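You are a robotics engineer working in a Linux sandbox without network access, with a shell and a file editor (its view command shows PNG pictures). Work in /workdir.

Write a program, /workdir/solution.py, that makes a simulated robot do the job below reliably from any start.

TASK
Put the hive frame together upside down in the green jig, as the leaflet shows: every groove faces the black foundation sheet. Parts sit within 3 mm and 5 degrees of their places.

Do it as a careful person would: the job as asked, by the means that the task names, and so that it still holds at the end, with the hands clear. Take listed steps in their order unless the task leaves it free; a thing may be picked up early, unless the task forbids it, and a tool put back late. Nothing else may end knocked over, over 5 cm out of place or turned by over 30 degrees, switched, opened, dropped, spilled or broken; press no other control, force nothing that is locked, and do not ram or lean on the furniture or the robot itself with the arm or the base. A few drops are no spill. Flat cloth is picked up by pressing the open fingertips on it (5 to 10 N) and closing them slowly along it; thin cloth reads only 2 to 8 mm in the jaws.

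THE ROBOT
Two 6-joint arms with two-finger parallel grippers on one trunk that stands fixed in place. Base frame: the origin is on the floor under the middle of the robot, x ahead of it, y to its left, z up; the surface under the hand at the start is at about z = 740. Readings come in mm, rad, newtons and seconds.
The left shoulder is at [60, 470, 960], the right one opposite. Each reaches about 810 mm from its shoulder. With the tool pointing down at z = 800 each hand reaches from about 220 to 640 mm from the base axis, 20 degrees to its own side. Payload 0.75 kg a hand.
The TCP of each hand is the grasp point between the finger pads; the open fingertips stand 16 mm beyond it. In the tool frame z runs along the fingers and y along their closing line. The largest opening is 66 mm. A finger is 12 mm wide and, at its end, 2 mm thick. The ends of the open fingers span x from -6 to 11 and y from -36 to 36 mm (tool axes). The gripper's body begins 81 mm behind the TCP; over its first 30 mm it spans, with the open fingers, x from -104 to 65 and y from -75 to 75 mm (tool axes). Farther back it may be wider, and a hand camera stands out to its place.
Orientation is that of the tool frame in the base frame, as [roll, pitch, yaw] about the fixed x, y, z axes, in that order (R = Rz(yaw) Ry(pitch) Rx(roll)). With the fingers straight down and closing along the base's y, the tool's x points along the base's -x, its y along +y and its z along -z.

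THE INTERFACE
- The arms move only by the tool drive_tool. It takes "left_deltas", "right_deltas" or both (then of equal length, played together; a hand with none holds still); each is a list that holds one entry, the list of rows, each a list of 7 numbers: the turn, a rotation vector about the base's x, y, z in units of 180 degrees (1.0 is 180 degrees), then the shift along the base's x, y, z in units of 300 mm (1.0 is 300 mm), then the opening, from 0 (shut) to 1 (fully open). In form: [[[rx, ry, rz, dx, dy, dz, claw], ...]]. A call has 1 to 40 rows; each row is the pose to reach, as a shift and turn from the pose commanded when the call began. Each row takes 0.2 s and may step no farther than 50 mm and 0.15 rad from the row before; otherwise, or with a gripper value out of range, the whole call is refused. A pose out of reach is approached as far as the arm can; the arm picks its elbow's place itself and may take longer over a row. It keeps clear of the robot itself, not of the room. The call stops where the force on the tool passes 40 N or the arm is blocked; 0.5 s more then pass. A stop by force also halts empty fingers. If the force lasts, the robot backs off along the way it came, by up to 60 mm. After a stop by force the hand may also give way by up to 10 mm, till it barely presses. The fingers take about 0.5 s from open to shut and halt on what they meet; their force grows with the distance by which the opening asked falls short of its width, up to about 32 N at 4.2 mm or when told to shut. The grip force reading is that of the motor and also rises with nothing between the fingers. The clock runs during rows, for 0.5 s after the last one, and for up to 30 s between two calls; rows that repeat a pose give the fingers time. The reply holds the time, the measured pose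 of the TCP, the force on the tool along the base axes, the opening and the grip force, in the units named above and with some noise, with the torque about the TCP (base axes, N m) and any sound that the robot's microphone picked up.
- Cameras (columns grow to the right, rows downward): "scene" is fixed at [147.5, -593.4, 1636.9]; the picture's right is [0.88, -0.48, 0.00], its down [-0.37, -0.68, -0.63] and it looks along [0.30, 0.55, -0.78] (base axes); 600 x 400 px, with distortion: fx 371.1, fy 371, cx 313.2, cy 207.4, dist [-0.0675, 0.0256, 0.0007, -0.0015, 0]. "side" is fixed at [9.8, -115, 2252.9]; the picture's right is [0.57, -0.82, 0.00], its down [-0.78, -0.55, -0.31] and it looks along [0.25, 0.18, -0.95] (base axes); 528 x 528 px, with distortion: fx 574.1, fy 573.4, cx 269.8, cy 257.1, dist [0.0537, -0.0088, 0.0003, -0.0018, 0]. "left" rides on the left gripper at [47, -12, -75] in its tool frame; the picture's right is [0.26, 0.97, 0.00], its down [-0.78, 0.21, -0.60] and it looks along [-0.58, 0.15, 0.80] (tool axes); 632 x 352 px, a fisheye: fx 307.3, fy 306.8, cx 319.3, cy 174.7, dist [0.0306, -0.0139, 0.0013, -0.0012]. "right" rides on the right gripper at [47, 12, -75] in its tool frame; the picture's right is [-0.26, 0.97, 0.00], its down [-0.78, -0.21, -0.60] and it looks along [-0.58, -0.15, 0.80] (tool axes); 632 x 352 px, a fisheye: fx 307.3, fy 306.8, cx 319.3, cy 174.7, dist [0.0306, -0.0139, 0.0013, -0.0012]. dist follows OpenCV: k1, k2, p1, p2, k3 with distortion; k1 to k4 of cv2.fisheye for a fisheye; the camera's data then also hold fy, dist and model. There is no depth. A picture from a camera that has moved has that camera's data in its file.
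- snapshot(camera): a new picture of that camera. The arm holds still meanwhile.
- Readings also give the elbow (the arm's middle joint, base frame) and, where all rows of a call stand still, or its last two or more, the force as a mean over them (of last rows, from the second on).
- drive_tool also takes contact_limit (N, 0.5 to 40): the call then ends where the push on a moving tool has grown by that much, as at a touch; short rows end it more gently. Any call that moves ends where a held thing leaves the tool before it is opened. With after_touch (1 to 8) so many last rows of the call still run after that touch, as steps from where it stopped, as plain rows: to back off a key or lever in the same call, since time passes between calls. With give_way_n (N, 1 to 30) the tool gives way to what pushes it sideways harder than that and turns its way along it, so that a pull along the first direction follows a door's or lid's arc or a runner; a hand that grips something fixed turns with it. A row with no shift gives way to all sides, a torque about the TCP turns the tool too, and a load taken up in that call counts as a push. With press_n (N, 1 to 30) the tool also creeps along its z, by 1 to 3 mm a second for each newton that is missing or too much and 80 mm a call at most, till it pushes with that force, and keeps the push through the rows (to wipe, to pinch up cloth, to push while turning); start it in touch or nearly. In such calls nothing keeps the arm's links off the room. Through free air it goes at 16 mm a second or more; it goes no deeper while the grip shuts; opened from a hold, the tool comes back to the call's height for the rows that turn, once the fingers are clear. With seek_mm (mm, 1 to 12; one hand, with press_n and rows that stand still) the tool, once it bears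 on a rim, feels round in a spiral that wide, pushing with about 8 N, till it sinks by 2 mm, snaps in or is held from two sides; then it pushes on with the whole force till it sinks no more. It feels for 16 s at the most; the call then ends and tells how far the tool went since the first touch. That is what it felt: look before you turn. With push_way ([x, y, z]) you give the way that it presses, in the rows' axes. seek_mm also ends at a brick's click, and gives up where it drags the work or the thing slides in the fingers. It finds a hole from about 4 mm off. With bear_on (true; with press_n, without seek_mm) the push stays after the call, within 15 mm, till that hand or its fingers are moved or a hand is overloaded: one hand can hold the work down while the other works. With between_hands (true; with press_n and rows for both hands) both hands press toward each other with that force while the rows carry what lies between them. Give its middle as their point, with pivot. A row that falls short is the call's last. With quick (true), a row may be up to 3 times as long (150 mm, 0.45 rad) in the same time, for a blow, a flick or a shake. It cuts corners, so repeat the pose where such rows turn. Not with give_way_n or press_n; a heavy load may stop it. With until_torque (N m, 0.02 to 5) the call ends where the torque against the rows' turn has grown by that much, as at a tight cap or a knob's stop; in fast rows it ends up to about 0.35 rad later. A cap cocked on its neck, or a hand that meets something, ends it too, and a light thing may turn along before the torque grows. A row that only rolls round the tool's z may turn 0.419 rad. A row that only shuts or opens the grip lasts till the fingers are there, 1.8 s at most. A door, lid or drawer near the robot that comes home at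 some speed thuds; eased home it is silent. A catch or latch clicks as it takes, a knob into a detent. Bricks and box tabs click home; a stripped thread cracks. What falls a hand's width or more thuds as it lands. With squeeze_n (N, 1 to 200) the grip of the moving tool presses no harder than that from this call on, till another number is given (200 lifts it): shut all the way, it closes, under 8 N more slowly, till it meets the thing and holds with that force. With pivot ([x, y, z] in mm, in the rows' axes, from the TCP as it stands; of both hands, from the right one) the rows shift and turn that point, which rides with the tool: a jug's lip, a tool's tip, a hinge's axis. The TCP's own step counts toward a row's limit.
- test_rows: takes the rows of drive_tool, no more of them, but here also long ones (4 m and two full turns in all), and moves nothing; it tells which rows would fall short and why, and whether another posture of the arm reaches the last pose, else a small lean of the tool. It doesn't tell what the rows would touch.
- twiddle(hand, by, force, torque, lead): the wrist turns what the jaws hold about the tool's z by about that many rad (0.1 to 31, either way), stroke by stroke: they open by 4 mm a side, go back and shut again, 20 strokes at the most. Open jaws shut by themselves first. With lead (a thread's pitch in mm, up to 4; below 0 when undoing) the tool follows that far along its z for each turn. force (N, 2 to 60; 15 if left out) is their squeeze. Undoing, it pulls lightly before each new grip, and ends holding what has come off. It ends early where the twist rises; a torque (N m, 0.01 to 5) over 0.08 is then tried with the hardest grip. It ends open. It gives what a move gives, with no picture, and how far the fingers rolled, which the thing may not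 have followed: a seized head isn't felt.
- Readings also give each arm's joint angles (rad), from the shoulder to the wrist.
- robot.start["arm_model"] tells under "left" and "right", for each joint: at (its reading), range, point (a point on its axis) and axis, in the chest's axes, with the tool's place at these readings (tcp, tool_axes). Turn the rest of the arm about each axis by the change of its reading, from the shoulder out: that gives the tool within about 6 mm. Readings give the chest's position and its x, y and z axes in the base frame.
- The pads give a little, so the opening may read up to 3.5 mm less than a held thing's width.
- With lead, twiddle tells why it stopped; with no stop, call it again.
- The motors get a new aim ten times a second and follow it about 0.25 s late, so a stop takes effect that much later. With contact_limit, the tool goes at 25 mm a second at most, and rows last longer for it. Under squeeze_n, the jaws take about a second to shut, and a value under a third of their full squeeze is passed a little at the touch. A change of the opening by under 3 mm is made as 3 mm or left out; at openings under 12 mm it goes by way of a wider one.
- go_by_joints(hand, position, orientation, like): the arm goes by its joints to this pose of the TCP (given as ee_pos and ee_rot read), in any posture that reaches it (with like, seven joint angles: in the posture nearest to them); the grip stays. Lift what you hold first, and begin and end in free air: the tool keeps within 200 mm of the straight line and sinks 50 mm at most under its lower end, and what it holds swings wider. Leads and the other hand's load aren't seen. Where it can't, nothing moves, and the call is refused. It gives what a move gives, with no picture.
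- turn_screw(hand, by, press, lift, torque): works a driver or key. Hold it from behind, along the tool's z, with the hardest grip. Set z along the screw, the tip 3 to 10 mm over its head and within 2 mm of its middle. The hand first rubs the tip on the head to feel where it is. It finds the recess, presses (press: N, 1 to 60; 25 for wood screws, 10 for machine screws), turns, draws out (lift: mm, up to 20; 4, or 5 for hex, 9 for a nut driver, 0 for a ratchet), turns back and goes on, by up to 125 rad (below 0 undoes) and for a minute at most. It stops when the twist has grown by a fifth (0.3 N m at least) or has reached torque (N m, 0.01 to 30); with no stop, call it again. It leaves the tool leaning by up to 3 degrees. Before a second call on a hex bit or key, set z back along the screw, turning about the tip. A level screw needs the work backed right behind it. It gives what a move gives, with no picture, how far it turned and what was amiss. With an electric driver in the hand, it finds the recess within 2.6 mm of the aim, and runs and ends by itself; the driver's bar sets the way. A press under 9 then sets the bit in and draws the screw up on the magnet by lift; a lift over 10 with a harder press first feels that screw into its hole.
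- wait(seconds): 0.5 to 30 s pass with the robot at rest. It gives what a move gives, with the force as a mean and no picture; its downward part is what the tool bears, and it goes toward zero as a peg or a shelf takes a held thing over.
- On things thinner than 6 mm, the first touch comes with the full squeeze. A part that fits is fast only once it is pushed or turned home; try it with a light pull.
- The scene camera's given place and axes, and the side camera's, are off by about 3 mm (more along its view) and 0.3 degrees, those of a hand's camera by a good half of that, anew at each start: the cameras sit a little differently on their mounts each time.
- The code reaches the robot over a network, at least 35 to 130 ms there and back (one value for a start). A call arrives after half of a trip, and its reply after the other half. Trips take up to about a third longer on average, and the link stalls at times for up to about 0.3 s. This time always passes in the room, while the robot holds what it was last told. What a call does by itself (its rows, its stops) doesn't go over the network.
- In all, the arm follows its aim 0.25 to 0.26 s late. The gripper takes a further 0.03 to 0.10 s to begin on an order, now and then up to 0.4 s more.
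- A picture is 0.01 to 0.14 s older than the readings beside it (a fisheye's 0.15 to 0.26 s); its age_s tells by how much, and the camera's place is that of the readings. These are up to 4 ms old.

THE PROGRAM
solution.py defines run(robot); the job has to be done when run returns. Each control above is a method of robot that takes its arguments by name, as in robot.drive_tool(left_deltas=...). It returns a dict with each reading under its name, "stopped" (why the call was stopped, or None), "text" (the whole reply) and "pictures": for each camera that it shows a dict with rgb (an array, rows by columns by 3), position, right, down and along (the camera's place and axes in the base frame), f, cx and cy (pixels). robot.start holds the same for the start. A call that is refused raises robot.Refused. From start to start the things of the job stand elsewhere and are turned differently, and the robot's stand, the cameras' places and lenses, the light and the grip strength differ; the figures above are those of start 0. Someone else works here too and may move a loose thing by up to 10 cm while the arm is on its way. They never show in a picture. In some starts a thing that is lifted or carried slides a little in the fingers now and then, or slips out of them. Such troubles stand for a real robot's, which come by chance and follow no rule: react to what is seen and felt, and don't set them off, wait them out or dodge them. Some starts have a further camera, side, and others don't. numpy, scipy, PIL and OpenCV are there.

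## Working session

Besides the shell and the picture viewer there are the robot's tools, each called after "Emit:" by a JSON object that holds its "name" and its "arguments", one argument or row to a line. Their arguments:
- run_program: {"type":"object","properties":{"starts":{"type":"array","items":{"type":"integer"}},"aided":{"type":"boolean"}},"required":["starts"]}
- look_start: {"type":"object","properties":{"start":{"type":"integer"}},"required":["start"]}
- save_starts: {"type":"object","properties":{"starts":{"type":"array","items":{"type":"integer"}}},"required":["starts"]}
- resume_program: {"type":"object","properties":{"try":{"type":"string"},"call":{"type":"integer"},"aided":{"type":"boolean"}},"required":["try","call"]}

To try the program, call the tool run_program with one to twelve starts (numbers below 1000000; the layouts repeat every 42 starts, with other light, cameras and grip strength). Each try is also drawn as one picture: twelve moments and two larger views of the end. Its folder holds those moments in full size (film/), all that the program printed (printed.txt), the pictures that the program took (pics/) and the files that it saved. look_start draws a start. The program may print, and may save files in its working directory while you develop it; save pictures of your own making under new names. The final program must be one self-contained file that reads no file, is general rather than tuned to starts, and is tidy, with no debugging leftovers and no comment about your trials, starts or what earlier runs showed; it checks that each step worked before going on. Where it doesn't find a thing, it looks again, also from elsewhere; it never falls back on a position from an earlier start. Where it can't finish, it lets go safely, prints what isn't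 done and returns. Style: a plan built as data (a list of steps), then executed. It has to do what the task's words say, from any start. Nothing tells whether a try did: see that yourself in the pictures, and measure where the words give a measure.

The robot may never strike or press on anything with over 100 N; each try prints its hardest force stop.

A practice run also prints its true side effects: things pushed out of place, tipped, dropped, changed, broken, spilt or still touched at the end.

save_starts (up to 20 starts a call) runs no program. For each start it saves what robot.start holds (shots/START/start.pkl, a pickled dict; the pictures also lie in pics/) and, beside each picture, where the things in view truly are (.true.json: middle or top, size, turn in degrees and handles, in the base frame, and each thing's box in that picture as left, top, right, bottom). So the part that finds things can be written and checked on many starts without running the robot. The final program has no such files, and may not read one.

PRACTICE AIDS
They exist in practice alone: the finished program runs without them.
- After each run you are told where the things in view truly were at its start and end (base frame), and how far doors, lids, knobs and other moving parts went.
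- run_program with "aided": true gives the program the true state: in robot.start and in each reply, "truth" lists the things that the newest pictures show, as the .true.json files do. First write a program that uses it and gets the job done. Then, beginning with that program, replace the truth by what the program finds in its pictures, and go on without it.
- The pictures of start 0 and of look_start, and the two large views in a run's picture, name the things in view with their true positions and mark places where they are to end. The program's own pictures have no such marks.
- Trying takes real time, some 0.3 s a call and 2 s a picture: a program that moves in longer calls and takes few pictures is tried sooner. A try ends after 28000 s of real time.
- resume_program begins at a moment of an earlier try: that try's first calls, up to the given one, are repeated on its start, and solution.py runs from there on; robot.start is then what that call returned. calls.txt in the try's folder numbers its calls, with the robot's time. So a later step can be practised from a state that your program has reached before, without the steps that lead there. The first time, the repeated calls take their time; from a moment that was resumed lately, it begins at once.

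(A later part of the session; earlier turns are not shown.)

```bash
cd /workdir; cat src/f_robot.py
```

```text
# ---------------------------------------------------------------------------------------------------------------------
# Driving the soft arms

CREEP_STEP, CREEP_ROW, CREEP_GAIN = 6.0, 1.6, 0.4
PARKED = np.array([0.35, -0.2, 1.6, 0.0, 1.4, 0.0])


class Arm:
    """Turns wanted joint readings into rows, leading each joint by its sag and by the play that its friction leaves."""

    PLAY = np.array([0.0028, 0.014, 0.0065, 0.002, 0.002, 0.002])
    SAG = np.array([0, 0.013, 0.009, 0.02, 0.02, 0])
    SOFT, LEAST_BEND = 0.3, 0.12

    def __init__(self, hand):
        self.hand = hand
        self.command, self.in_step, self.aside = None, False, np.zeros(3)
        self.asked = self.opening = FULL_OPENING

    def resting(self, q):
        return q - self.SAG * gravity_lever(self.hand, q)

    def commands(self, now, path):
        """The commands for a path of readings; each joint's play is taken up before it has to move."""
        path = np.vstack([now, path, path[-1]])
        index = np.arange(len(path))
        going = path[np.minimum(index + 5, index[-1])] - path[np.maximum(index - 6, 0)]
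        return self.resting(path) + self.PLAY * np.tanh(going / (self.SOFT * self.PLAY))

    def calls(self, commands):
        """The rows for the commands, call by call. The elbow is never quite stretched."""
        commands, steps = np.array(commands), []
        stretched = commands[:, 2] < STRAIGHT_ELBOW + self.LEAST_BEND
        commands[stretched] = inverse(self.hand, forward(self.hand, commands[stretched]), self.LEAST_BEND)
        for a, b in zip([self.command, *commands], commands):
            steps += list(joint_line(self.hand, a, b, 37))
        for batch in np.split(np.array(steps), range(40, len(steps), 40)):
            origin, T = forward(self.hand, self.command), forward(self.hand, batch)
            turns = Rotation.from_matrix(T[:, :3, :3] @ origin[:3, :3].T).as_rotvec() / np.pi
            rows = np.column_stack([turns, (T - origin)[:, :3, 3] / 300, np.full(len(T), self.asked / FULL_OPENING)])
            self.command = batch[-1]
            yield rows.tolist()


def tool_reading(reply, hand):
    return pose(reply[hand + "_ee_pos"], Rotation.from_euler("xyz", reply[hand + "_ee_rot"]).as_matrix())


class Cell:
    """The robot with what it knows of its work place: moving, looking and gripping."""

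    def __init__(self, robot):
        self.robot, self.rng = robot, np.random.default_rng(0)
        pictures = robot.start["pictures"]
        self.fixed_cameras = [name for name in pictures if name not in HANDS]
        self.belief = Belief(list(SHAPES) + [(name, "camera") for name in pictures])
        self.arms = {hand: Arm(hand) for hand in HANDS}
        self.lenses = {name: Lens(data) for name, data in pictures.items()}
        self.mounts, self.greys = {}, {}
        self.known, self.placed, self.taken, self.held, self.grooves = [], [], set(), {}, {}
        self.surveyed, self.reserved = False, {}
        self.read(robot.start)
        for name, data in pictures.items():
            if name in HANDS:
                self.arms[name].command = self.belief.joints[name]
                self.mounts[name] = inv(tool_reading(robot.start, name)) @ camera_pose(data)
                self.belief.reset((name, "camera"), self.mounts[name], spread(0.003, (1.2, 1.2, 1.8)), name)
            else:
                self.belief.reset((name, "camera"), camera_pose(data), spread(0.005, (3, 3, 6)))

    def read(self, reply):
        for hand, arm in self.arms.items():
            self.belief.set_joints(hand, inverse(hand, tool_reading(reply, hand)))
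            arm.opening = reply[hand + "_opening"]

    # The model of the room

    def solids(self, *left_out):
        things = [(T, shape.boxes) for shape, T in self.things(*left_out)]
        return [FURNITURE] + things + ([] if self.surveyed else [UNSEEN])

    def things(self, *left_out):
        return [(SHAPES[name], self.belief.pose(name)) for name in self.known if name not in left_out]

    def balls(self, hand):
        return arm_balls(hand, self.belief.true_joints(hand), gripper_balls(self.arms[hand].opening))

    def load(self, hand):
        """The balls of the gripper and of what it holds."""
        balls = gripper_balls(max(self.arms[hand].opening, self.arms[hand].asked))
        if hand not in self.held:
            return balls
        return np.vstack([balls, moved(self.in_hand(hand), part_balls(SHAPES[self.held[hand]]))])

    def in_hand(self, hand):
        return self.belief.relative(hand, self.held[hand])[0]

    # Moving

    def order(self, control, **arguments):
        try:
            return getattr(self.robot, control)(**arguments)
        except self.robot.Refused as refusal:
            self.lose_step()
            raise Setback(f"{control} was refused: {refusal}") from None

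    def lose_step(self):
        for arm in self.arms.values():
            arm.in_step = False

    def drive(self, hand, commands):
        """Send commands; False if the arm was stopped on the way."""
        arm, arrived = self.arms[hand], True
        for rows in arm.calls(commands):
            reply = self.order("drive_tool", **{hand + "_deltas": [rows]})
            self.read(reply)
            if reply["stopped"] or "out of reach" in reply["text"]:
                arm.command, arrived = self.belief.joints[hand], False
                self.lose_step()
                break
        for holder, part in list(self.held.items()):
            if self.arms[holder].opening < 0.3 * KINDS[part].grasps.width.min():
                self.belief.hang(self.held.pop(holder), None)
                self.forget(part)
                raise Setback(f"the {part} left the {holder} hand")
        return arrived

    def follow(self, hand, path):
        """Pass true joint angles; False if the arm was stopped on the way."""
        readings = path - self.belief.joint_error(hand, np.array(path))
        return self.drive(hand, self.arms[hand].commands(self.belief.joints[hand], readings))

    def get_in_step(self, hand):
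        """Make the commanded pose a known one. Where that is refused, the last known one has to do for now."""
        arm, q = self.arms[hand], self.belief.joints[hand]
        if not arm.in_step:
            T = forward(hand, arm.resting(q))
            with contextlib.suppress(self.robot.Refused):
                self.read(self.robot.go_by_joints(hand=hand, position=T[:3, 3].tolist(),
                                                  orientation=Rotation.from_matrix(T[:3, :3]).as_euler("xyz").tolist(),
                                                  like=np.insert(q, 2, 0).tolist()))
                arm.command, arm.in_step = arm.resting(q), True

    def pass_through(self, hand, corners):
        self.get_in_step(hand)
        self.arms[hand].aside = np.zeros(3)
        path = [self.belief.true_joints(hand)]
        for corner in corners:
            path += [*joint_line(hand, path[-1], corner, 26 if hand in self.held else 34), corner]
        if not self.follow(hand, path[1:]):
            raise Setback(f"the {hand} arm was stopped")

    def try_to_go(self, hand, goal):
        """Go round all things to a posture; False if there is no way."""
        start = self.belief.true_joints(hand)
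        if travel(start, goal) > 0:
            corners = find_path(hand, start, goal, self.load(hand), self.solids(self.held.get(hand)),
                                self.balls(OTHER[hand]), self.rng)
            if corners is None:
                return False
            self.pass_through(hand, corners)
        return True

    def reach(self, hand, goal):
        if not self.try_to_go(hand, goal):
            self.back_off(hand)
            if not self.try_to_go(hand, goal):
                raise Setback(f"no way for the {hand} arm")

    def park(self, hand):
        self.reach(hand, PARKED)

    def go(self, hand, goal):
        """Go to a posture; an idle other arm makes way."""
        other = OTHER[hand]
        crowded = ball_gaps(arm_balls(hand, goal, self.load(hand)), self.balls(other)).min() < 45
        if crowded or not self.try_to_go(hand, goal):
            if other not in self.held:
                self.park(other)
            self.reach(hand, goal)

    def back_off(self, hand):
        """Raise the hand out of whatever is around it, as straight as its reach and the other arm allow."""
        self.get_in_step(hand)
        T, other = self.belief.pose(hand), self.balls(OTHER[hand])
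        inward = unit((shoulder(hand) - T[:3, 3]) * [1, 1, 0])
        for up, back in itertools.product((110, 70, 40), (0, 25, -25, 55)):
            goals = pose(np.outer([0, 0.3, 0.6, 1], up * UP + back * inward)) @ T
            q = self.belief.joints_for(hand, goals)
            apart = ball_gaps(arm_balls(hand, q, self.load(hand)), other).min(1)
            if np.isfinite(strain(q[-1])) and np.abs(q - q[0]).max() < 1 and apart.min() >= min(apart[0] - 2, 15):
                self.slide(hand, goals[-1])
                return

    def straight(self, hand, T, step):
        """The postures that move the tool straight to T."""
        start = self.belief.pose(hand)
        change = untwist(inv(start) @ T)
        count = int(max(norm(change[3:]), 200 * norm(change[:3])) / step) + 1
        path = self.belief.joints_for(hand, start @ twist(np.outer(np.arange(1, count + 1) / count, change)))
        if np.abs(np.diff(np.vstack([self.belief.true_joints(hand), path]), axis=0)).max() > 0.6:
            raise Setback(f"the {hand} arm can't move straight there")
        return path

    def try_to_slide(self, hand, T):
        return self.follow(hand, self.straight(hand, T, 8))

    def slide(self, hand, T):
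        if not self.try_to_slide(hand, T):
            raise Setback(f"the {hand} arm was stopped")

    def creep(self, hand, T, onward, point=np.zeros(3), push=3.0, leeway=np.inf):
        """Go onward to T in short, slow steps that keep a point of the tool in line. False if held up.

        What the point falls short of one step is added to the next, up to `push` mm. What has kept it in line
        is carried over to the next creep. If it ends more than `leeway` mm out of line, it is nudged sideways.
        """
        def miss(goal):
            return ((goal - self.belief.pose(hand)) @ np.r_[point, 1])[:3]

        arm, aside, along, stalls = self.arms[hand], np.zeros(3), 0.0, 0
        for _ in range(70):
            ahead = miss(T) @ onward
            if (ahead < 1.0 and norm(miss(T) - ahead * onward) < leeway) or stalls == 4:
                break
            step = min(ahead, CREEP_STEP)
            goal = pose((step - ahead) * onward) @ T
            if not self.follow(hand, self.straight(hand, pose(arm.aside + aside + along * onward) @ goal, CREEP_ROW)):
                return False
            short = miss(goal) @ onward
            aside = aside + CREEP_GAIN * (miss(goal) - short * onward)
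            aside, along = aside - shrunk(aside, 3), np.clip(along + CREEP_GAIN * short, -2, push)
            stalls = stalls + 1 if step - short < 0.6 else 0
        arm.aside = arm.aside + aside * (ahead < 1.0)
        return ahead < 1.0

    def stir(self, hand):
        """Ease off upward with two small level circles."""
        angles = np.linspace(0, 4 * np.pi, 25)
        shifts = about(Z, angles)[..., X] * 4 * np.sin(angles / 4)[:, None] + np.linspace(0, 5 * UP, 25)
        self.drive(hand, inverse(hand, pose(shifts) @ forward(hand, self.arms[hand].command)))

    def set_opening(self, hand, opening):
        arm = self.arms[hand]
        if opening != arm.asked:
            arm.asked = min(opening, FULL_OPENING)
            self.drive(hand, [arm.command] * 4)

    # Looking

    def snap(self, camera):
        data = self.order("snapshot", camera=camera)["pictures"][camera]
        if camera in HANDS:
            self.belief.set_joints(camera, inverse(camera, camera_pose(data) @ inv(self.mounts[camera])))
        return self.develop(camera, data)

    def develop(self, camera, data):
        picture = Picture(data, self.belief.pose((camera, "camera")), self.blockers(self.belief, camera),
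                          self.greys.get(camera))
        self.greys[camera] = picture.grey
        return picture

    def blockers(self, belief, camera):
        """The balls of the arms in a camera's frame."""
        balls = [moved(belief.pose(hand), finger_balls(self.arms[hand].opening)) if hand == camera
                 else self.balls(hand) for hand in HANDS]
        return moved(inv(belief.pose((camera, "camera"))), np.vstack(balls))

    def scene(self, belief, camera, left_out):
        to_camera = inv(belief.pose((camera, "camera")))
        return [(SHAPES[name], to_camera @ belief.pose(name)) for name in self.known if name != left_out]

    def slack(self, name, turn, shift):
        """A covariance for how a thing may have slid: between the pads if it is held, else on what it stands on."""
        for hand, part in self.held.items():
            if part == name:
                T, size = self.in_hand(hand), SHAPES[name].size
                by_its_edges = size[np.abs(T[Y, :3]).argmax()] > 2 * size.min()
                rolling = spread(0.7 * turn * by_its_edges * (size == size.max()), 0, pose(SHAPES[name].middle))
                return rolling + spread(turn * np.array([0.15, 1, 0.15]), shift * np.array([1, 0.05, 1]), inv(T))
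        level = pose(SHAPES[name].middle, self.belief.pose(name)[:3, :3].T)
        upward = 0.3 if name in self.taken else 0.1
        sliding = spread(turn * np.array([0.3, 0.3, 1]), shift * np.array([1, 1, upward]), level)
        return sliding + spread((0.5 * turn * (name in KINDS), 0, 0), 0)

    def slacks(self, name):
        """Ever wider allowances for a thing having moved since it was last seen."""
        sizes = [(0.04, 3), (0.15, 10), (0.35, 18)]
        if name in self.placed or name == "jig":
            sizes = [] if name in ("jig", "sheet") else sizes[:1]
        return [self.slack(name, *size) for size in sizes[:3 if name in self.held.values() else 2]]

    def measure(self, camera, picture, name):
        """Fit one thing to a picture. True if it is there, False if it is not, None if the picture doesn't tell."""
        eye, others = (camera, "camera"), self.scene(self.belief, camera, name)
        guess, covariance = self.belief.relative(eye, name)
        edge_on, best, fits = SHAPES[name].is_edge_on(guess), None, []
        for doubt, slack in enumerate([0] + ([] if edge_on else self.slacks(name))):
            fit = fit_shape(picture, SHAPES[name], guess, covariance + slack, others, self.rng)
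            if fit is None:
                break
            fits.append(fit)
            merit = fit.matched - 0.07 * doubt - (0.15 if doubt and fit.seen < 25 else 0)
            if merit > 0.5 and fit.filled > 0.7 and surprise(fit, guess, covariance + slack) < 30:
                if best is None or merit > best[0]:
                    best = (merit, fit, slack)
                if best[0] > 0.72:
                    break
        if best is None:
            return False if fits and fits[0].seen > 60 and fits[0].matched < (0.2 if edge_on else 0.35) else None
        _, fit, slack = best
        self.belief.loosen(name, slack)
        self.belief.update(eye, name, fit.pose, fit.information, fit.pull, fit.noise)
        if name in KINDS and KINDS[name].groove and name not in self.placed and fit.matched > 0.65:
            self.weigh_groove(name, groove_evidence(picture, SHAPES[name], KINDS[name].groove, fit.pose, others))
        return True

    def weigh_groove(self, name, evidence):
        """Turn the part over in the model when most pictures have its groove on the other face."""
        self.grooves[name] += evidence
        if self.grooves[name] < 0:
            self.belief.shift(name, rolled(SHAPES[name], np.pi))
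            self.grooves[name] *= -1

    def look(self, camera, names, picture=None):
        picture = picture or self.snap(camera)
        return {name: self.measure(camera, picture, name) for name in dict.fromkeys(["jig", *names])
                if name in self.known and name != self.held.get(camera)}

    def foresee(self, hand, q, names):
        """The belief as it should be after a picture of some things from the posture q."""
        belief, eye = copy.deepcopy(self.belief), (hand, "camera")
        belief.set_joints(hand, q - belief.joint_error(hand, q))
        view = View(self.lenses[hand], self.blockers(belief, hand))
        for name in names:
            T = belief.relative(eye, name)[0]
            edges = outline(view, SHAPES[name], T, self.scene(belief, hand, name))
            if not too_few(edges):
                downward = unit(belief.pose(eye)[:3, 3] - apply(belief.pose(name), edges.points))[:, Z]
                weight = np.where(edges.crease, 0.1, 0.5) * np.clip(downward / 0.55, 0.4, 1) ** 2
                weight[edges.colour == PALE_ON_WHITE] *= 0.3
                information, _ = edge_information(view.lens, T, edges, weight, 0 * weight)
                belief.update(eye, name, T, information, noise=fit_noise(T, edges))
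        return belief

    def viewpoints(self, hand, sight):
        self.set_opening(hand, FULL_OPENING)
        other = self.balls(OTHER[hand])
        keep_off = np.vstack([other, self.reserved.get(OTHER[hand], other)])
        return rank_views(hand, self.lenses[hand], self.belief.relative(hand, (hand, "camera"))[0], sight,
                          self.belief.true_joints(hand), self.solids(), other, keep_off, self.rng)

    def aim(self, hand, sight, names, doubts, worth=np.inf):
        """Put the camera where a picture of some things leaves the least doubts(belief). With `worth`, it has to be
        a new place that leaves less than that."""
        now, options = self.belief.true_joints(hand), []
        for q, _ in self.viewpoints(hand, sight):
            left = doubt_size(doubts(self.foresee(hand, q, names)))
            if worth == np.inf or (left < worth and travel(q, now) > 0.15):
                options.append((np.log(left) + view_effort(q, now), q))
        return any(self.try_to_go(hand, q) for _, q in sorted(options, key=lambda option: option[0])[:4])

    def add(self, name, T, turn, shift):
        """Take a thing as standing at about T; turn and shift are deviations along the room's axes."""
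        self.belief.reset(name, T, spread(turn, shift, pose(SHAPES[name].middle, T[:3, :3].T)))
        self.grooves[name] = 1
        if name not in self.known:
            self.known.append(name)

    def forget(self, name):
        if name in self.known:
            self.known.remove(name)

    # Gripping

    def grip(self, hand, part, width, skew):
        """Shut the fingers on a part; the pads centre and align it. False if they don't find it."""
        self.set_opening(hand, 0)
        if not max(width - 4, 0.3 * width) < self.arms[hand].opening < width + 2.5:
            return False
        self.belief.shift(part, rolled(SHAPES[part], skew))
        self.belief.hang(part, hand)
        self.belief.loosen(part, spread(0.2 * abs(skew), 10 * abs(skew)))
        T, middle = self.belief.relative(hand, part)[0], SHAPES[part].middle
        self.belief.loosen(part, spread((0.04, 0.015, 0.04), (0.7, 3, 0.7), inv(T)))
        normal = T[:3, np.abs(T[Y, :3]).argmax()]
        T = twist(np.r_[np.cross(normal * np.sign(normal[Y]), [0, 1, 0]), 0, 0, 0]) @ T
        T[Y, 3] -= apply(T, [middle])[0, Y]
        to_tool = adjoint(T)
        self.belief.update(hand, part, T, to_tool.T @ np.diag([1, 0, 1, 0, 0, 0] / np.float64(0.012 ** 2)
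                                                              + [0, 0, 0, 0, 1 / 0.4 ** 2, 0]) @ to_tool)
        self.held = {hand: part}
        return True
```

```bash
cd /workdir; cat src/e_plan.py; cat src/d_belief.py
```

```text
# ---------------------------------------------------------------------------------------------------------------------
# Searching for paths, grasps, hand-overs and views. Joint angles here are true ones, not readings.

JOINT_WEIGHT = np.array([1.0, 1.0, 0.8, 0.4, 0.4, 0.25])
STAND_OFF, LEAD_IN, PATH_GAP = 50.0, 34.0, 18.0
HAND_OVER_COST, DROP_COST, ROLL_COST, SKEW_COST = 1.2, 2.0, 1.3, 0.6
Way = namedtuple("Way", "cost symmetry roll drop")


def travel(a, b):
    return norm((a - b) * JOINT_WEIGHT)


def joint_line(hand, a, b, step):
    """Evenly spaced postures after a up to b, such that the tool moves by about `step` from one to the next."""
    T = forward(hand, np.linspace(a, b, 9))
    moves = untwist(inv(T[:-1]) @ T[1:])
    count = 8 * max(norm(moves[:, 3:]).max(), 260 * norm(moves[:, :3]).max()) / step
    return np.linspace(a, b, int(count) + 2)[1:]


def find_path(hand, start, goal, on_tool, solids, others, rng):
    """Postures to pass on the way to the goal, clear of the solids and the other balls; None if there is no way."""
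    def clearance(q):
        balls = arm_balls(hand, q, on_tool)
        return balls[..., :3], np.minimum(gaps(balls, solids), ball_gaps(balls, others) - 10)

    ends, end_gaps = clearance(np.array([start, goal]))

    def is_free(a, b):
        centres, gap = clearance(joint_line(hand, a, b, 16))
        allowed = (end_gaps[:, None] - 1.5 + 0.2 * norm(centres - ends[:, None])).min(0)
        return (gap >= np.minimum(allowed, PATH_GAP)).all()

    if is_free(start, goal):
        return [goal]
    vias = []
    for T in forward(hand, np.array([start, goal])):
        inward = unit((shoulder(hand) - T[:3, 3]) * [1, 1, 0])
        shifts = [up * UP + back * inward for up in (0, 40, 110, 190) for back in (0, 50, 130)][1:]
        vias += [inverse(hand, pose(shifts) @ T), inverse(hand, T @ lift([-50, -120]))]
    mixed = start + (goal - start) * rng.uniform(0, 1, (40, 6))
    mixed += rng.normal(size=(40, 6)) * [0.3, 0.25, 0.3, 0.3, 0.3, 0.3] + [0, -0.35, 0.1, 0, 0, 0]
    vias = np.vstack(vias + [mixed])
    vias = vias[np.isfinite(strain(vias))]
    nodes = np.vstack([start, goal, vias[clearance(vias)[1].min(1) > 6]])
    lengths, checked = travel(nodes[:, None], nodes) + 0.15, set()
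    for _ in range(250):
        distances, before = dijkstra(lengths, indices=1, return_predecessors=True)
        if not np.isfinite(distances[0]):
            break
        route = [0]
        while route[-1] != 1:
            route.append(before[route[-1]])
        for i, j in zip(route, route[1:]):
            if (i, j) not in checked and not is_free(nodes[i], nodes[j]):
                lengths[i, j] = lengths[j, i] = np.inf
                break
            checked.add((i, j))
        else:
            return list(nodes[route[1:]])
    return None


def stroke_cost(hand, stops, widths, solids):
    """What it costs to pass stacks of tool poses (stop, candidate) with the fingers just open around the widths."""
    q = inverse(hand, stops)
    strains = strain(q)
    cost = (strains.max(0) + strains.mean(0)) / 2
    cost[np.abs(np.diff(q, axis=0)).max((0, 2)) > 0.9] = np.inf
    for width in np.unique(widths):
        on_tool = gripper_balls(width + FINGER_ROOM)
        bulky = np.arange(len(on_tool) + 8) >= len(on_tool) - len(BODY_BALLS)
        tightest = np.full(len(cost), 40.0)
        for stop in q:
            some = np.isfinite(cost) & (widths == width) & (tightest > 0)
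            gap = gaps(arm_balls(hand, stop[some], on_tool), solids) - np.where(bulky, 5, 1)
            tightest[some] = np.minimum(tightest[some], gap.min(1))
        cost += np.where(tightest > 0, np.clip(1 - tightest / 7, 0, 1) ** 2, np.inf)
    return cost


def grasp_stops(tools, rise):
    """Backed off, at the part, and raised with it."""
    return np.stack([tools @ lift(-STAND_OFF), tools @ lift(-0.4 * STAND_OFF), tools]
                    + [lift(rise * share) @ tools for share in (0.25, 0.6, 1)])


def picking_ways(hand, shape, T, grasps, skews, rise, solids):
    """For each grasp, the least cost of taking a part from the pose T, and which of the skews this needs."""
    costs = np.full((len(skews), len(grasps.cost)), np.inf)
    for k, skew in enumerate(skews):
        least = SKEW_COST * abs(skew) * norm(np.delete(shape.size, shape.long_axis)) / 2
        some = np.flatnonzero(costs.min(0) > least + 0.3)
        stops = grasp_stops(T @ rolled(shape, skew) @ grasps.tool[some], rise)
        costs[k, some] = least + stroke_cost(hand, stops, grasps.width[some], solids)
    return costs.min(0), np.take(skews, costs.argmin(0))


def placing_ways(hand, part, seat, grasps, symmetries, solids):
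    """For each grasp, the cheapest way to seat the part. There is none with a finger under it."""
    kind, best = KINDS[part], np.full((len(grasps.cost), 4), np.inf)
    from_the_sides = np.abs(grasps.tool[:, Z, Y]) < 0.5
    for drop, roll, (k, symmetry) in itertools.product(kind.drops, kind.rolls, enumerate(symmetries)):
        fall, slant = drop / kind.caught, roll and roll / max(kind.rolls)
        least = DROP_COST * max(fall, fall ** 2) + ROLL_COST * slant ** 2
        some = np.flatnonzero(from_the_sides & (best[:, 0] > least + 0.3))
        tools = lift(drop) @ seat @ rolled(SHAPES[part], roll) @ symmetry @ grasps.tool[some]
        cost = least + stroke_cost(hand, grasp_stops(tools, kind.gate + LEAD_IN - drop), grasps.width[some], solids)
        better = cost < best[some, 0]
        best[some[better], 0], best[some[better], 1:] = cost[better], (k, roll, drop)
    return Way(*best.T)


def pushing_way(hand, base, start, end, solids, rng):
    """The cost and the turn of the tool with which its shut fingers best push from one point of a frame to another."""
    count, onward = 2000, unit(np.subtract(end, start))
    leans = rng.uniform((0.4, -1.5, 0.5), (1, 1.5, 1.5), (count, 3))
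    turns = frame_along(leans @ [onward, np.cross(onward, UP), -UP], rng.normal(size=(count, 3)))
    stops = base @ pose(np.array([start + STAND_OFF * UP, start, end])[:, None], turns) @ pose(-FINGERTIP)
    cost = stroke_cost(hand, stops, np.full(count, -FINGER_ROOM), solids)
    return cost.min(), turns[cost.argmin()]


def varied_best(grasps, cost, count=70):
    """The cheapest grasps, leaving out those that are much like a cheaper one; the given cost is added to theirs."""
    total = grasps.cost + cost
    order = np.argsort(total)[:np.isfinite(total).sum()]
    tools = grasps.tool[order]
    key = np.round(np.hstack([tools[:, :3, 3] / 18, tools[:, :3, Z] * 2.5, tools[:, :3, X] * 0.7])) + 0.0
    order = order[np.sort(np.unique(key, axis=0, return_index=True)[1])[:count]]
    return Grasps(grasps.tool[order], grasps.width[order], total[order])


def gripper_gap(giver, taker):
    """How near two grippers on one part come while one arrives and the other leaves."""
    balls = [moved(g.tool @ lift([0, -22, -STAND_OFF]), gripper_balls(g.width + FINGER_ROOM)) for g in (giver, taker)]
    return min(ball_gaps(balls[0], balls[1][0]).min(), ball_gaps(balls[1][1:], balls[0][0]).min())


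def find_meeting(hand, giver, taker, shape, now, solids, rng):
    """A pose for the part at which the other hand can take it over, with its cost; None if there is none."""
    count = 2500
    turns = Rotation.random(count, random_state=rng).as_matrix()
    middles = rng.uniform((330, -130, 900), (470, 130, 1100), (count, 3))
    T = pose(middles, turns) @ pose(-shape.middle)
    cost, postures = 0.002 * (middles[:, Z] - 900), []
    for name, grasp in ((hand, giver), (OTHER[hand], taker)):
        tools = T @ grasp.tool
        q = inverse(name, np.stack([tools, tools @ lift(-STAND_OFF)]))
        twisting = np.abs((np.cross(middles - tools[:, :3, 3], UP) * tools[:, :3, Y]).sum(1))
        cost += strain(q).sum(0) + 0.25 * travel(q[0], now[name]) + 0.006 * twisting
        cost[np.abs(q[0] - q[1]).max(1) > 0.7] = np.inf
        postures.append((name, q, gripper_balls(FULL_OPENING)))
    for k in np.argsort(cost)[:min(25, np.isfinite(cost).sum())]:
        a, b = (arm_balls(name, q[:, k], on_tool) for name, q, on_tool in postures)
        part = moved(T[k], part_balls(shape))
        apart = min(ball_gaps(a[:, -8:], b).min(), ball_gaps(b[:, -8:], a).min())
        if apart > 20 and min(gaps(balls, solids).min() for balls in (a, b, part)) > 25:
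            return cost[k], T[k]
    return None


def find_hand_over(hand, givers, takers, shape, now, solids, rng):
    """The cheapest (cost, giver, taker, pose of the part) among the grasps of this hand and of the other."""
    facing = givers.tool[:, :3, Z] @ takers.tool[:, :3, Z].T
    costs = givers.cost[:, None] + takers.cost + HAND_OVER_COST + 0.8 * np.maximum(facing, 0)
    best, meetings = (np.inf, None, None, None), 0
    for i, j in zip(*np.unravel_index(np.argsort(costs, axis=None)[:2500], costs.shape)):
        if costs[i, j] > best[0] - 0.2 or meetings == 14:
            break
        giver, taker = pick_out(givers, i), pick_out(takers, j)
        gap = gripper_gap(giver, taker)
        cost = costs[i, j] + 0.05 * max(0, 26 - gap)
        if gap > 12 and cost < best[0] - 0.1:
            meetings += 1
            meeting = find_meeting(hand, giver, taker, shape, now, solids, rng)
            if meeting and cost + 0.3 * meeting[0] < best[0]:
                best = (cost + 0.3 * meeting[0], giver, taker, meeting[1])
    return best


def part_balls(shape):
    points = shape.grid(24)
    return np.column_stack([points, np.full(len(points), 2.0)])


Sight = namedtuple("Sight", "points doubts distance facing", defaults=((120, 280), None))


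def doubts_after(sight, eyes, seen):
    """The covariances of the sight's points after a picture from each of the eyes."""
    lines = sight.points - eyes[:, None]
    across = np.eye(3) - unit(lines)[..., None] * unit(lines)[..., None, :]
    sharpness = seen / (0.1 + 0.0014 * norm(lines)) ** 2
    return np.linalg.inv(np.linalg.inv(sight.doubts + 1e-3 * np.eye(3)) + across * sharpness[..., None, None])


def doubt_size(doubts):
    """Root mean square deviation; height counts less."""
    return np.sqrt((np.diagonal(doubts, axis1=-2, axis2=-1) @ [1, 1, 0.25]).mean(-1))


def rank_views(hand, lens, mount, sight, now, solids, blockers, keep_off, rng):
    """Postures, best first, from which the hand's camera sees the sight's points, with the doubts left after each."""
    count, on_tool = 5000, gripper_balls(FULL_OPENING)
    fingers = moved(inv(mount), finger_balls(FULL_OPENING))
    aims = lens.rays(rng.uniform(lens.size * [0.3, 0.15], lens.size * [0.7, 0.8], (400, 2)))
    aims = aims[~behind_balls(aims * 200, fingers, 9)]
    aims = aims[rng.integers(len(aims), size=count)]
    targets = sight.points[rng.integers(len(sight.points), size=count)]
    targets += rng.integers(2, size=(count, 1)) * (sight.points.mean(0) - targets)
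    back = unit(rng.normal(size=(count, 3)))
    back[:, Z] = np.abs(back[:, Z]) + 0.2
    eyes = targets + unit(back) * rng.uniform(*sight.distance, (count, 1))
    turns = frame_along(-back, rng.normal(size=(count, 3))) @ frame_along(aims, [1, 0, 0]).transpose(0, 2, 1)
    q = np.vstack([now, inverse(hand, pose(eyes, turns) @ inv(mount))])
    q = q[np.isfinite(strain(q))]
    cameras = forward(hand, q) @ mount
    eyes, local = cameras[:, :3, 3], apply(inv(cameras), sight.points)
    seen = lens.shows(lens.project(local), 25) & (local[..., Z] > 20) & ~behind_balls(local, fingers, 6)
    seen &= ~behind_balls(local, moved(inv(cameras), blockers), 4)
    seen &= ~behind_boxes(eyes, sight.points, [solid for solid in solids if solid is not UNSEEN])
    if sight.facing is not None:
        seen &= np.abs(unit(sight.points - eyes[:, None]) @ sight.facing) > 0.55
    after = doubts_after(sight, eyes, seen)
    cost = np.log(doubt_size(after)) + view_effort(q, now) + np.where(seen.any(1), 0, np.inf)
    order = np.argsort(cost)[:min(400, np.isfinite(cost).sum())]
    order = order[gaps(arm_balls(hand, q[order], on_tool), solids).min(1) > 22]
    unlike = []
    for k in order:
        if len(unlike) < 12 and (norm(eyes[unlike] - eyes[k]) > 45).all():
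            if ball_gaps(arm_balls(hand, q[k], on_tool), keep_off).min() > 32:
                unlike.append(k)
    return list(zip(q[unlike], after[unlike]))


def view_effort(q, now):
    return 0.08 * travel(q, now) + 0.1 * strain(q)


# ---------------------------------------------------------------------------------------------------------------------
# What is known: a Kalman filter over the arms' errors, the cameras' mounts and the things' poses

class Belief:
    """Each frame hangs on a parent (or the room) by a fixed pose and an uncertain twist."""

    WOBBLE = spread(0.003, 0.5)

    def __init__(self, frames):
        names = [(hand, part) for hand in HANDS for part in ("offset", "sag")] + list(HANDS) + list(frames)
        self.slot = {name: slice(6 * k, 6 * k + 6) for k, name in enumerate(names)}
        self.x, self.P = np.zeros(6 * len(names)), np.zeros((6 * len(names),) * 2)
        self.anchor, self.joints = {}, {}
        for hand in HANDS:
            self.loosen((hand, "offset"), np.diag([0.025, 0.025, 0.03, 0.04, 0.04, 0.04]) ** 2)
            self.loosen((hand, "sag"), np.diag([0, 0.005, 0.008, 0.02, 0.02, 0]) ** 2)
            self.reset(hand, np.eye(4), self.WOBBLE)

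    def reset(self, name, T, covariance, parent=None):
        slot = self.slot[name]
        self.anchor[name] = (parent, T)
        self.x[slot] = self.P[slot] = self.P[:, slot] = 0
        self.loosen(name, covariance)

    def loosen(self, name, covariance):
        self.P[self.slot[name], self.slot[name]] += covariance

    def set_joints(self, hand, q):
        """Take new readings; the part of the arm's error that has no model is forgotten as the arm moves."""
        travel = norm(q - self.joints.get(hand, q))
        keep, slot = np.exp(-travel / 0.5), self.slot[hand]
        self.joints[hand] = q
        self.x[slot] *= keep
        self.P[slot] *= keep
        self.P[:, slot] *= keep
        self.loosen(hand, (1 - keep ** 2) * self.WOBBLE)

    def joint_error(self, hand, q):
        return self.x[self.slot[hand, "offset"]] + self.x[self.slot[hand, "sag"]] * gravity_lever(hand, q)

    def true_joints(self, hand):
        return self.joints[hand] + self.joint_error(hand, self.joints[hand])

    def joints_for(self, hand, T):
        """The true joint angles that put the tool at T."""
        return inverse(hand, T @ inv(twist(self.x[self.slot[hand]])))

    def frame(self, name):
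        """A frame's pose, and how its twist depends on the state."""
        T, B = np.eye(4), np.zeros((6, len(self.x)))
        if name is None:
            return T, B
        parent, local = self.anchor[name]
        if name in HANDS:
            q = self.true_joints(name)
            T, J = forward(name, q), jacobian(name, q)
            B[:, self.slot[name, "offset"]], B[:, self.slot[name, "sag"]] = J, J * gravity_lever(name, q)
        else:
            T, B = self.frame(parent)
        local = local @ twist(self.x[self.slot[name]])
        B = adjoint(inv(local)) @ B
        B[:, self.slot[name]] += np.eye(6)
        return T @ local, B

    def pose(self, name):
        return self.frame(name)[0]

    def _between(self, base, name):
        (base_pose, base_B), (T, B) = self.frame(base), self.frame(name)
        T = inv(base_pose) @ T
        return T, B - adjoint(inv(T)) @ base_B

    def relative(self, base, name):
        """The pose of one frame in another, and the covariance of its twist."""
        T, B = self._between(base, name)
        return T, B @ self.P @ B.T

    def doubt(self, base, name, points):
        """Covariances, along the room's axes, of where points of one frame lie relative to another."""
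        J = self.pose(name)[:3, :3] @ point_jacobian(points)
        return J @ self.relative(base, name)[1] @ J.transpose(0, 2, 1)

    def hang(self, name, parent):
        """Let a frame ride on another parent from now on."""
        T, B = self._between(parent, name)
        change = np.eye(len(self.x))
        change[self.slot[name]] = B
        self.P = change @ self.P @ change.T
        self.anchor[name], self.x[self.slot[name]] = (parent, T), 0

    def shift(self, name, change):
        """Move a frame by a known amount, given in its own axes."""
        parent, local = self.anchor[name]
        slot, A = self.slot[name], adjoint(inv(change))
        self.anchor[name] = (parent, local @ twist(self.x[slot]) @ change)
        self.x[slot] = 0
        self.P[slot] = A @ self.P[slot]
        self.P[:, slot] = self.P[:, slot] @ A.T

    def update(self, base, name, measured, information, pull=np.zeros(6), noise=np.zeros((6, 6))):
        """Take in a measurement of one frame's pose in another."""
        before = self.x.copy()
        for _ in range(3):
            T, B = self._between(base, name)
            miss = untwist(inv(measured) @ T) + B @ (before - self.x)
            gain = self.P @ B.T @ np.linalg.inv(np.eye(6) + information @ (B @ self.P @ B.T + noise))
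            self.x = before + gain @ (pull - information @ miss)
        self.P -= gain @ information @ B @ self.P
        self.P = (self.P + self.P.T) / 2
```

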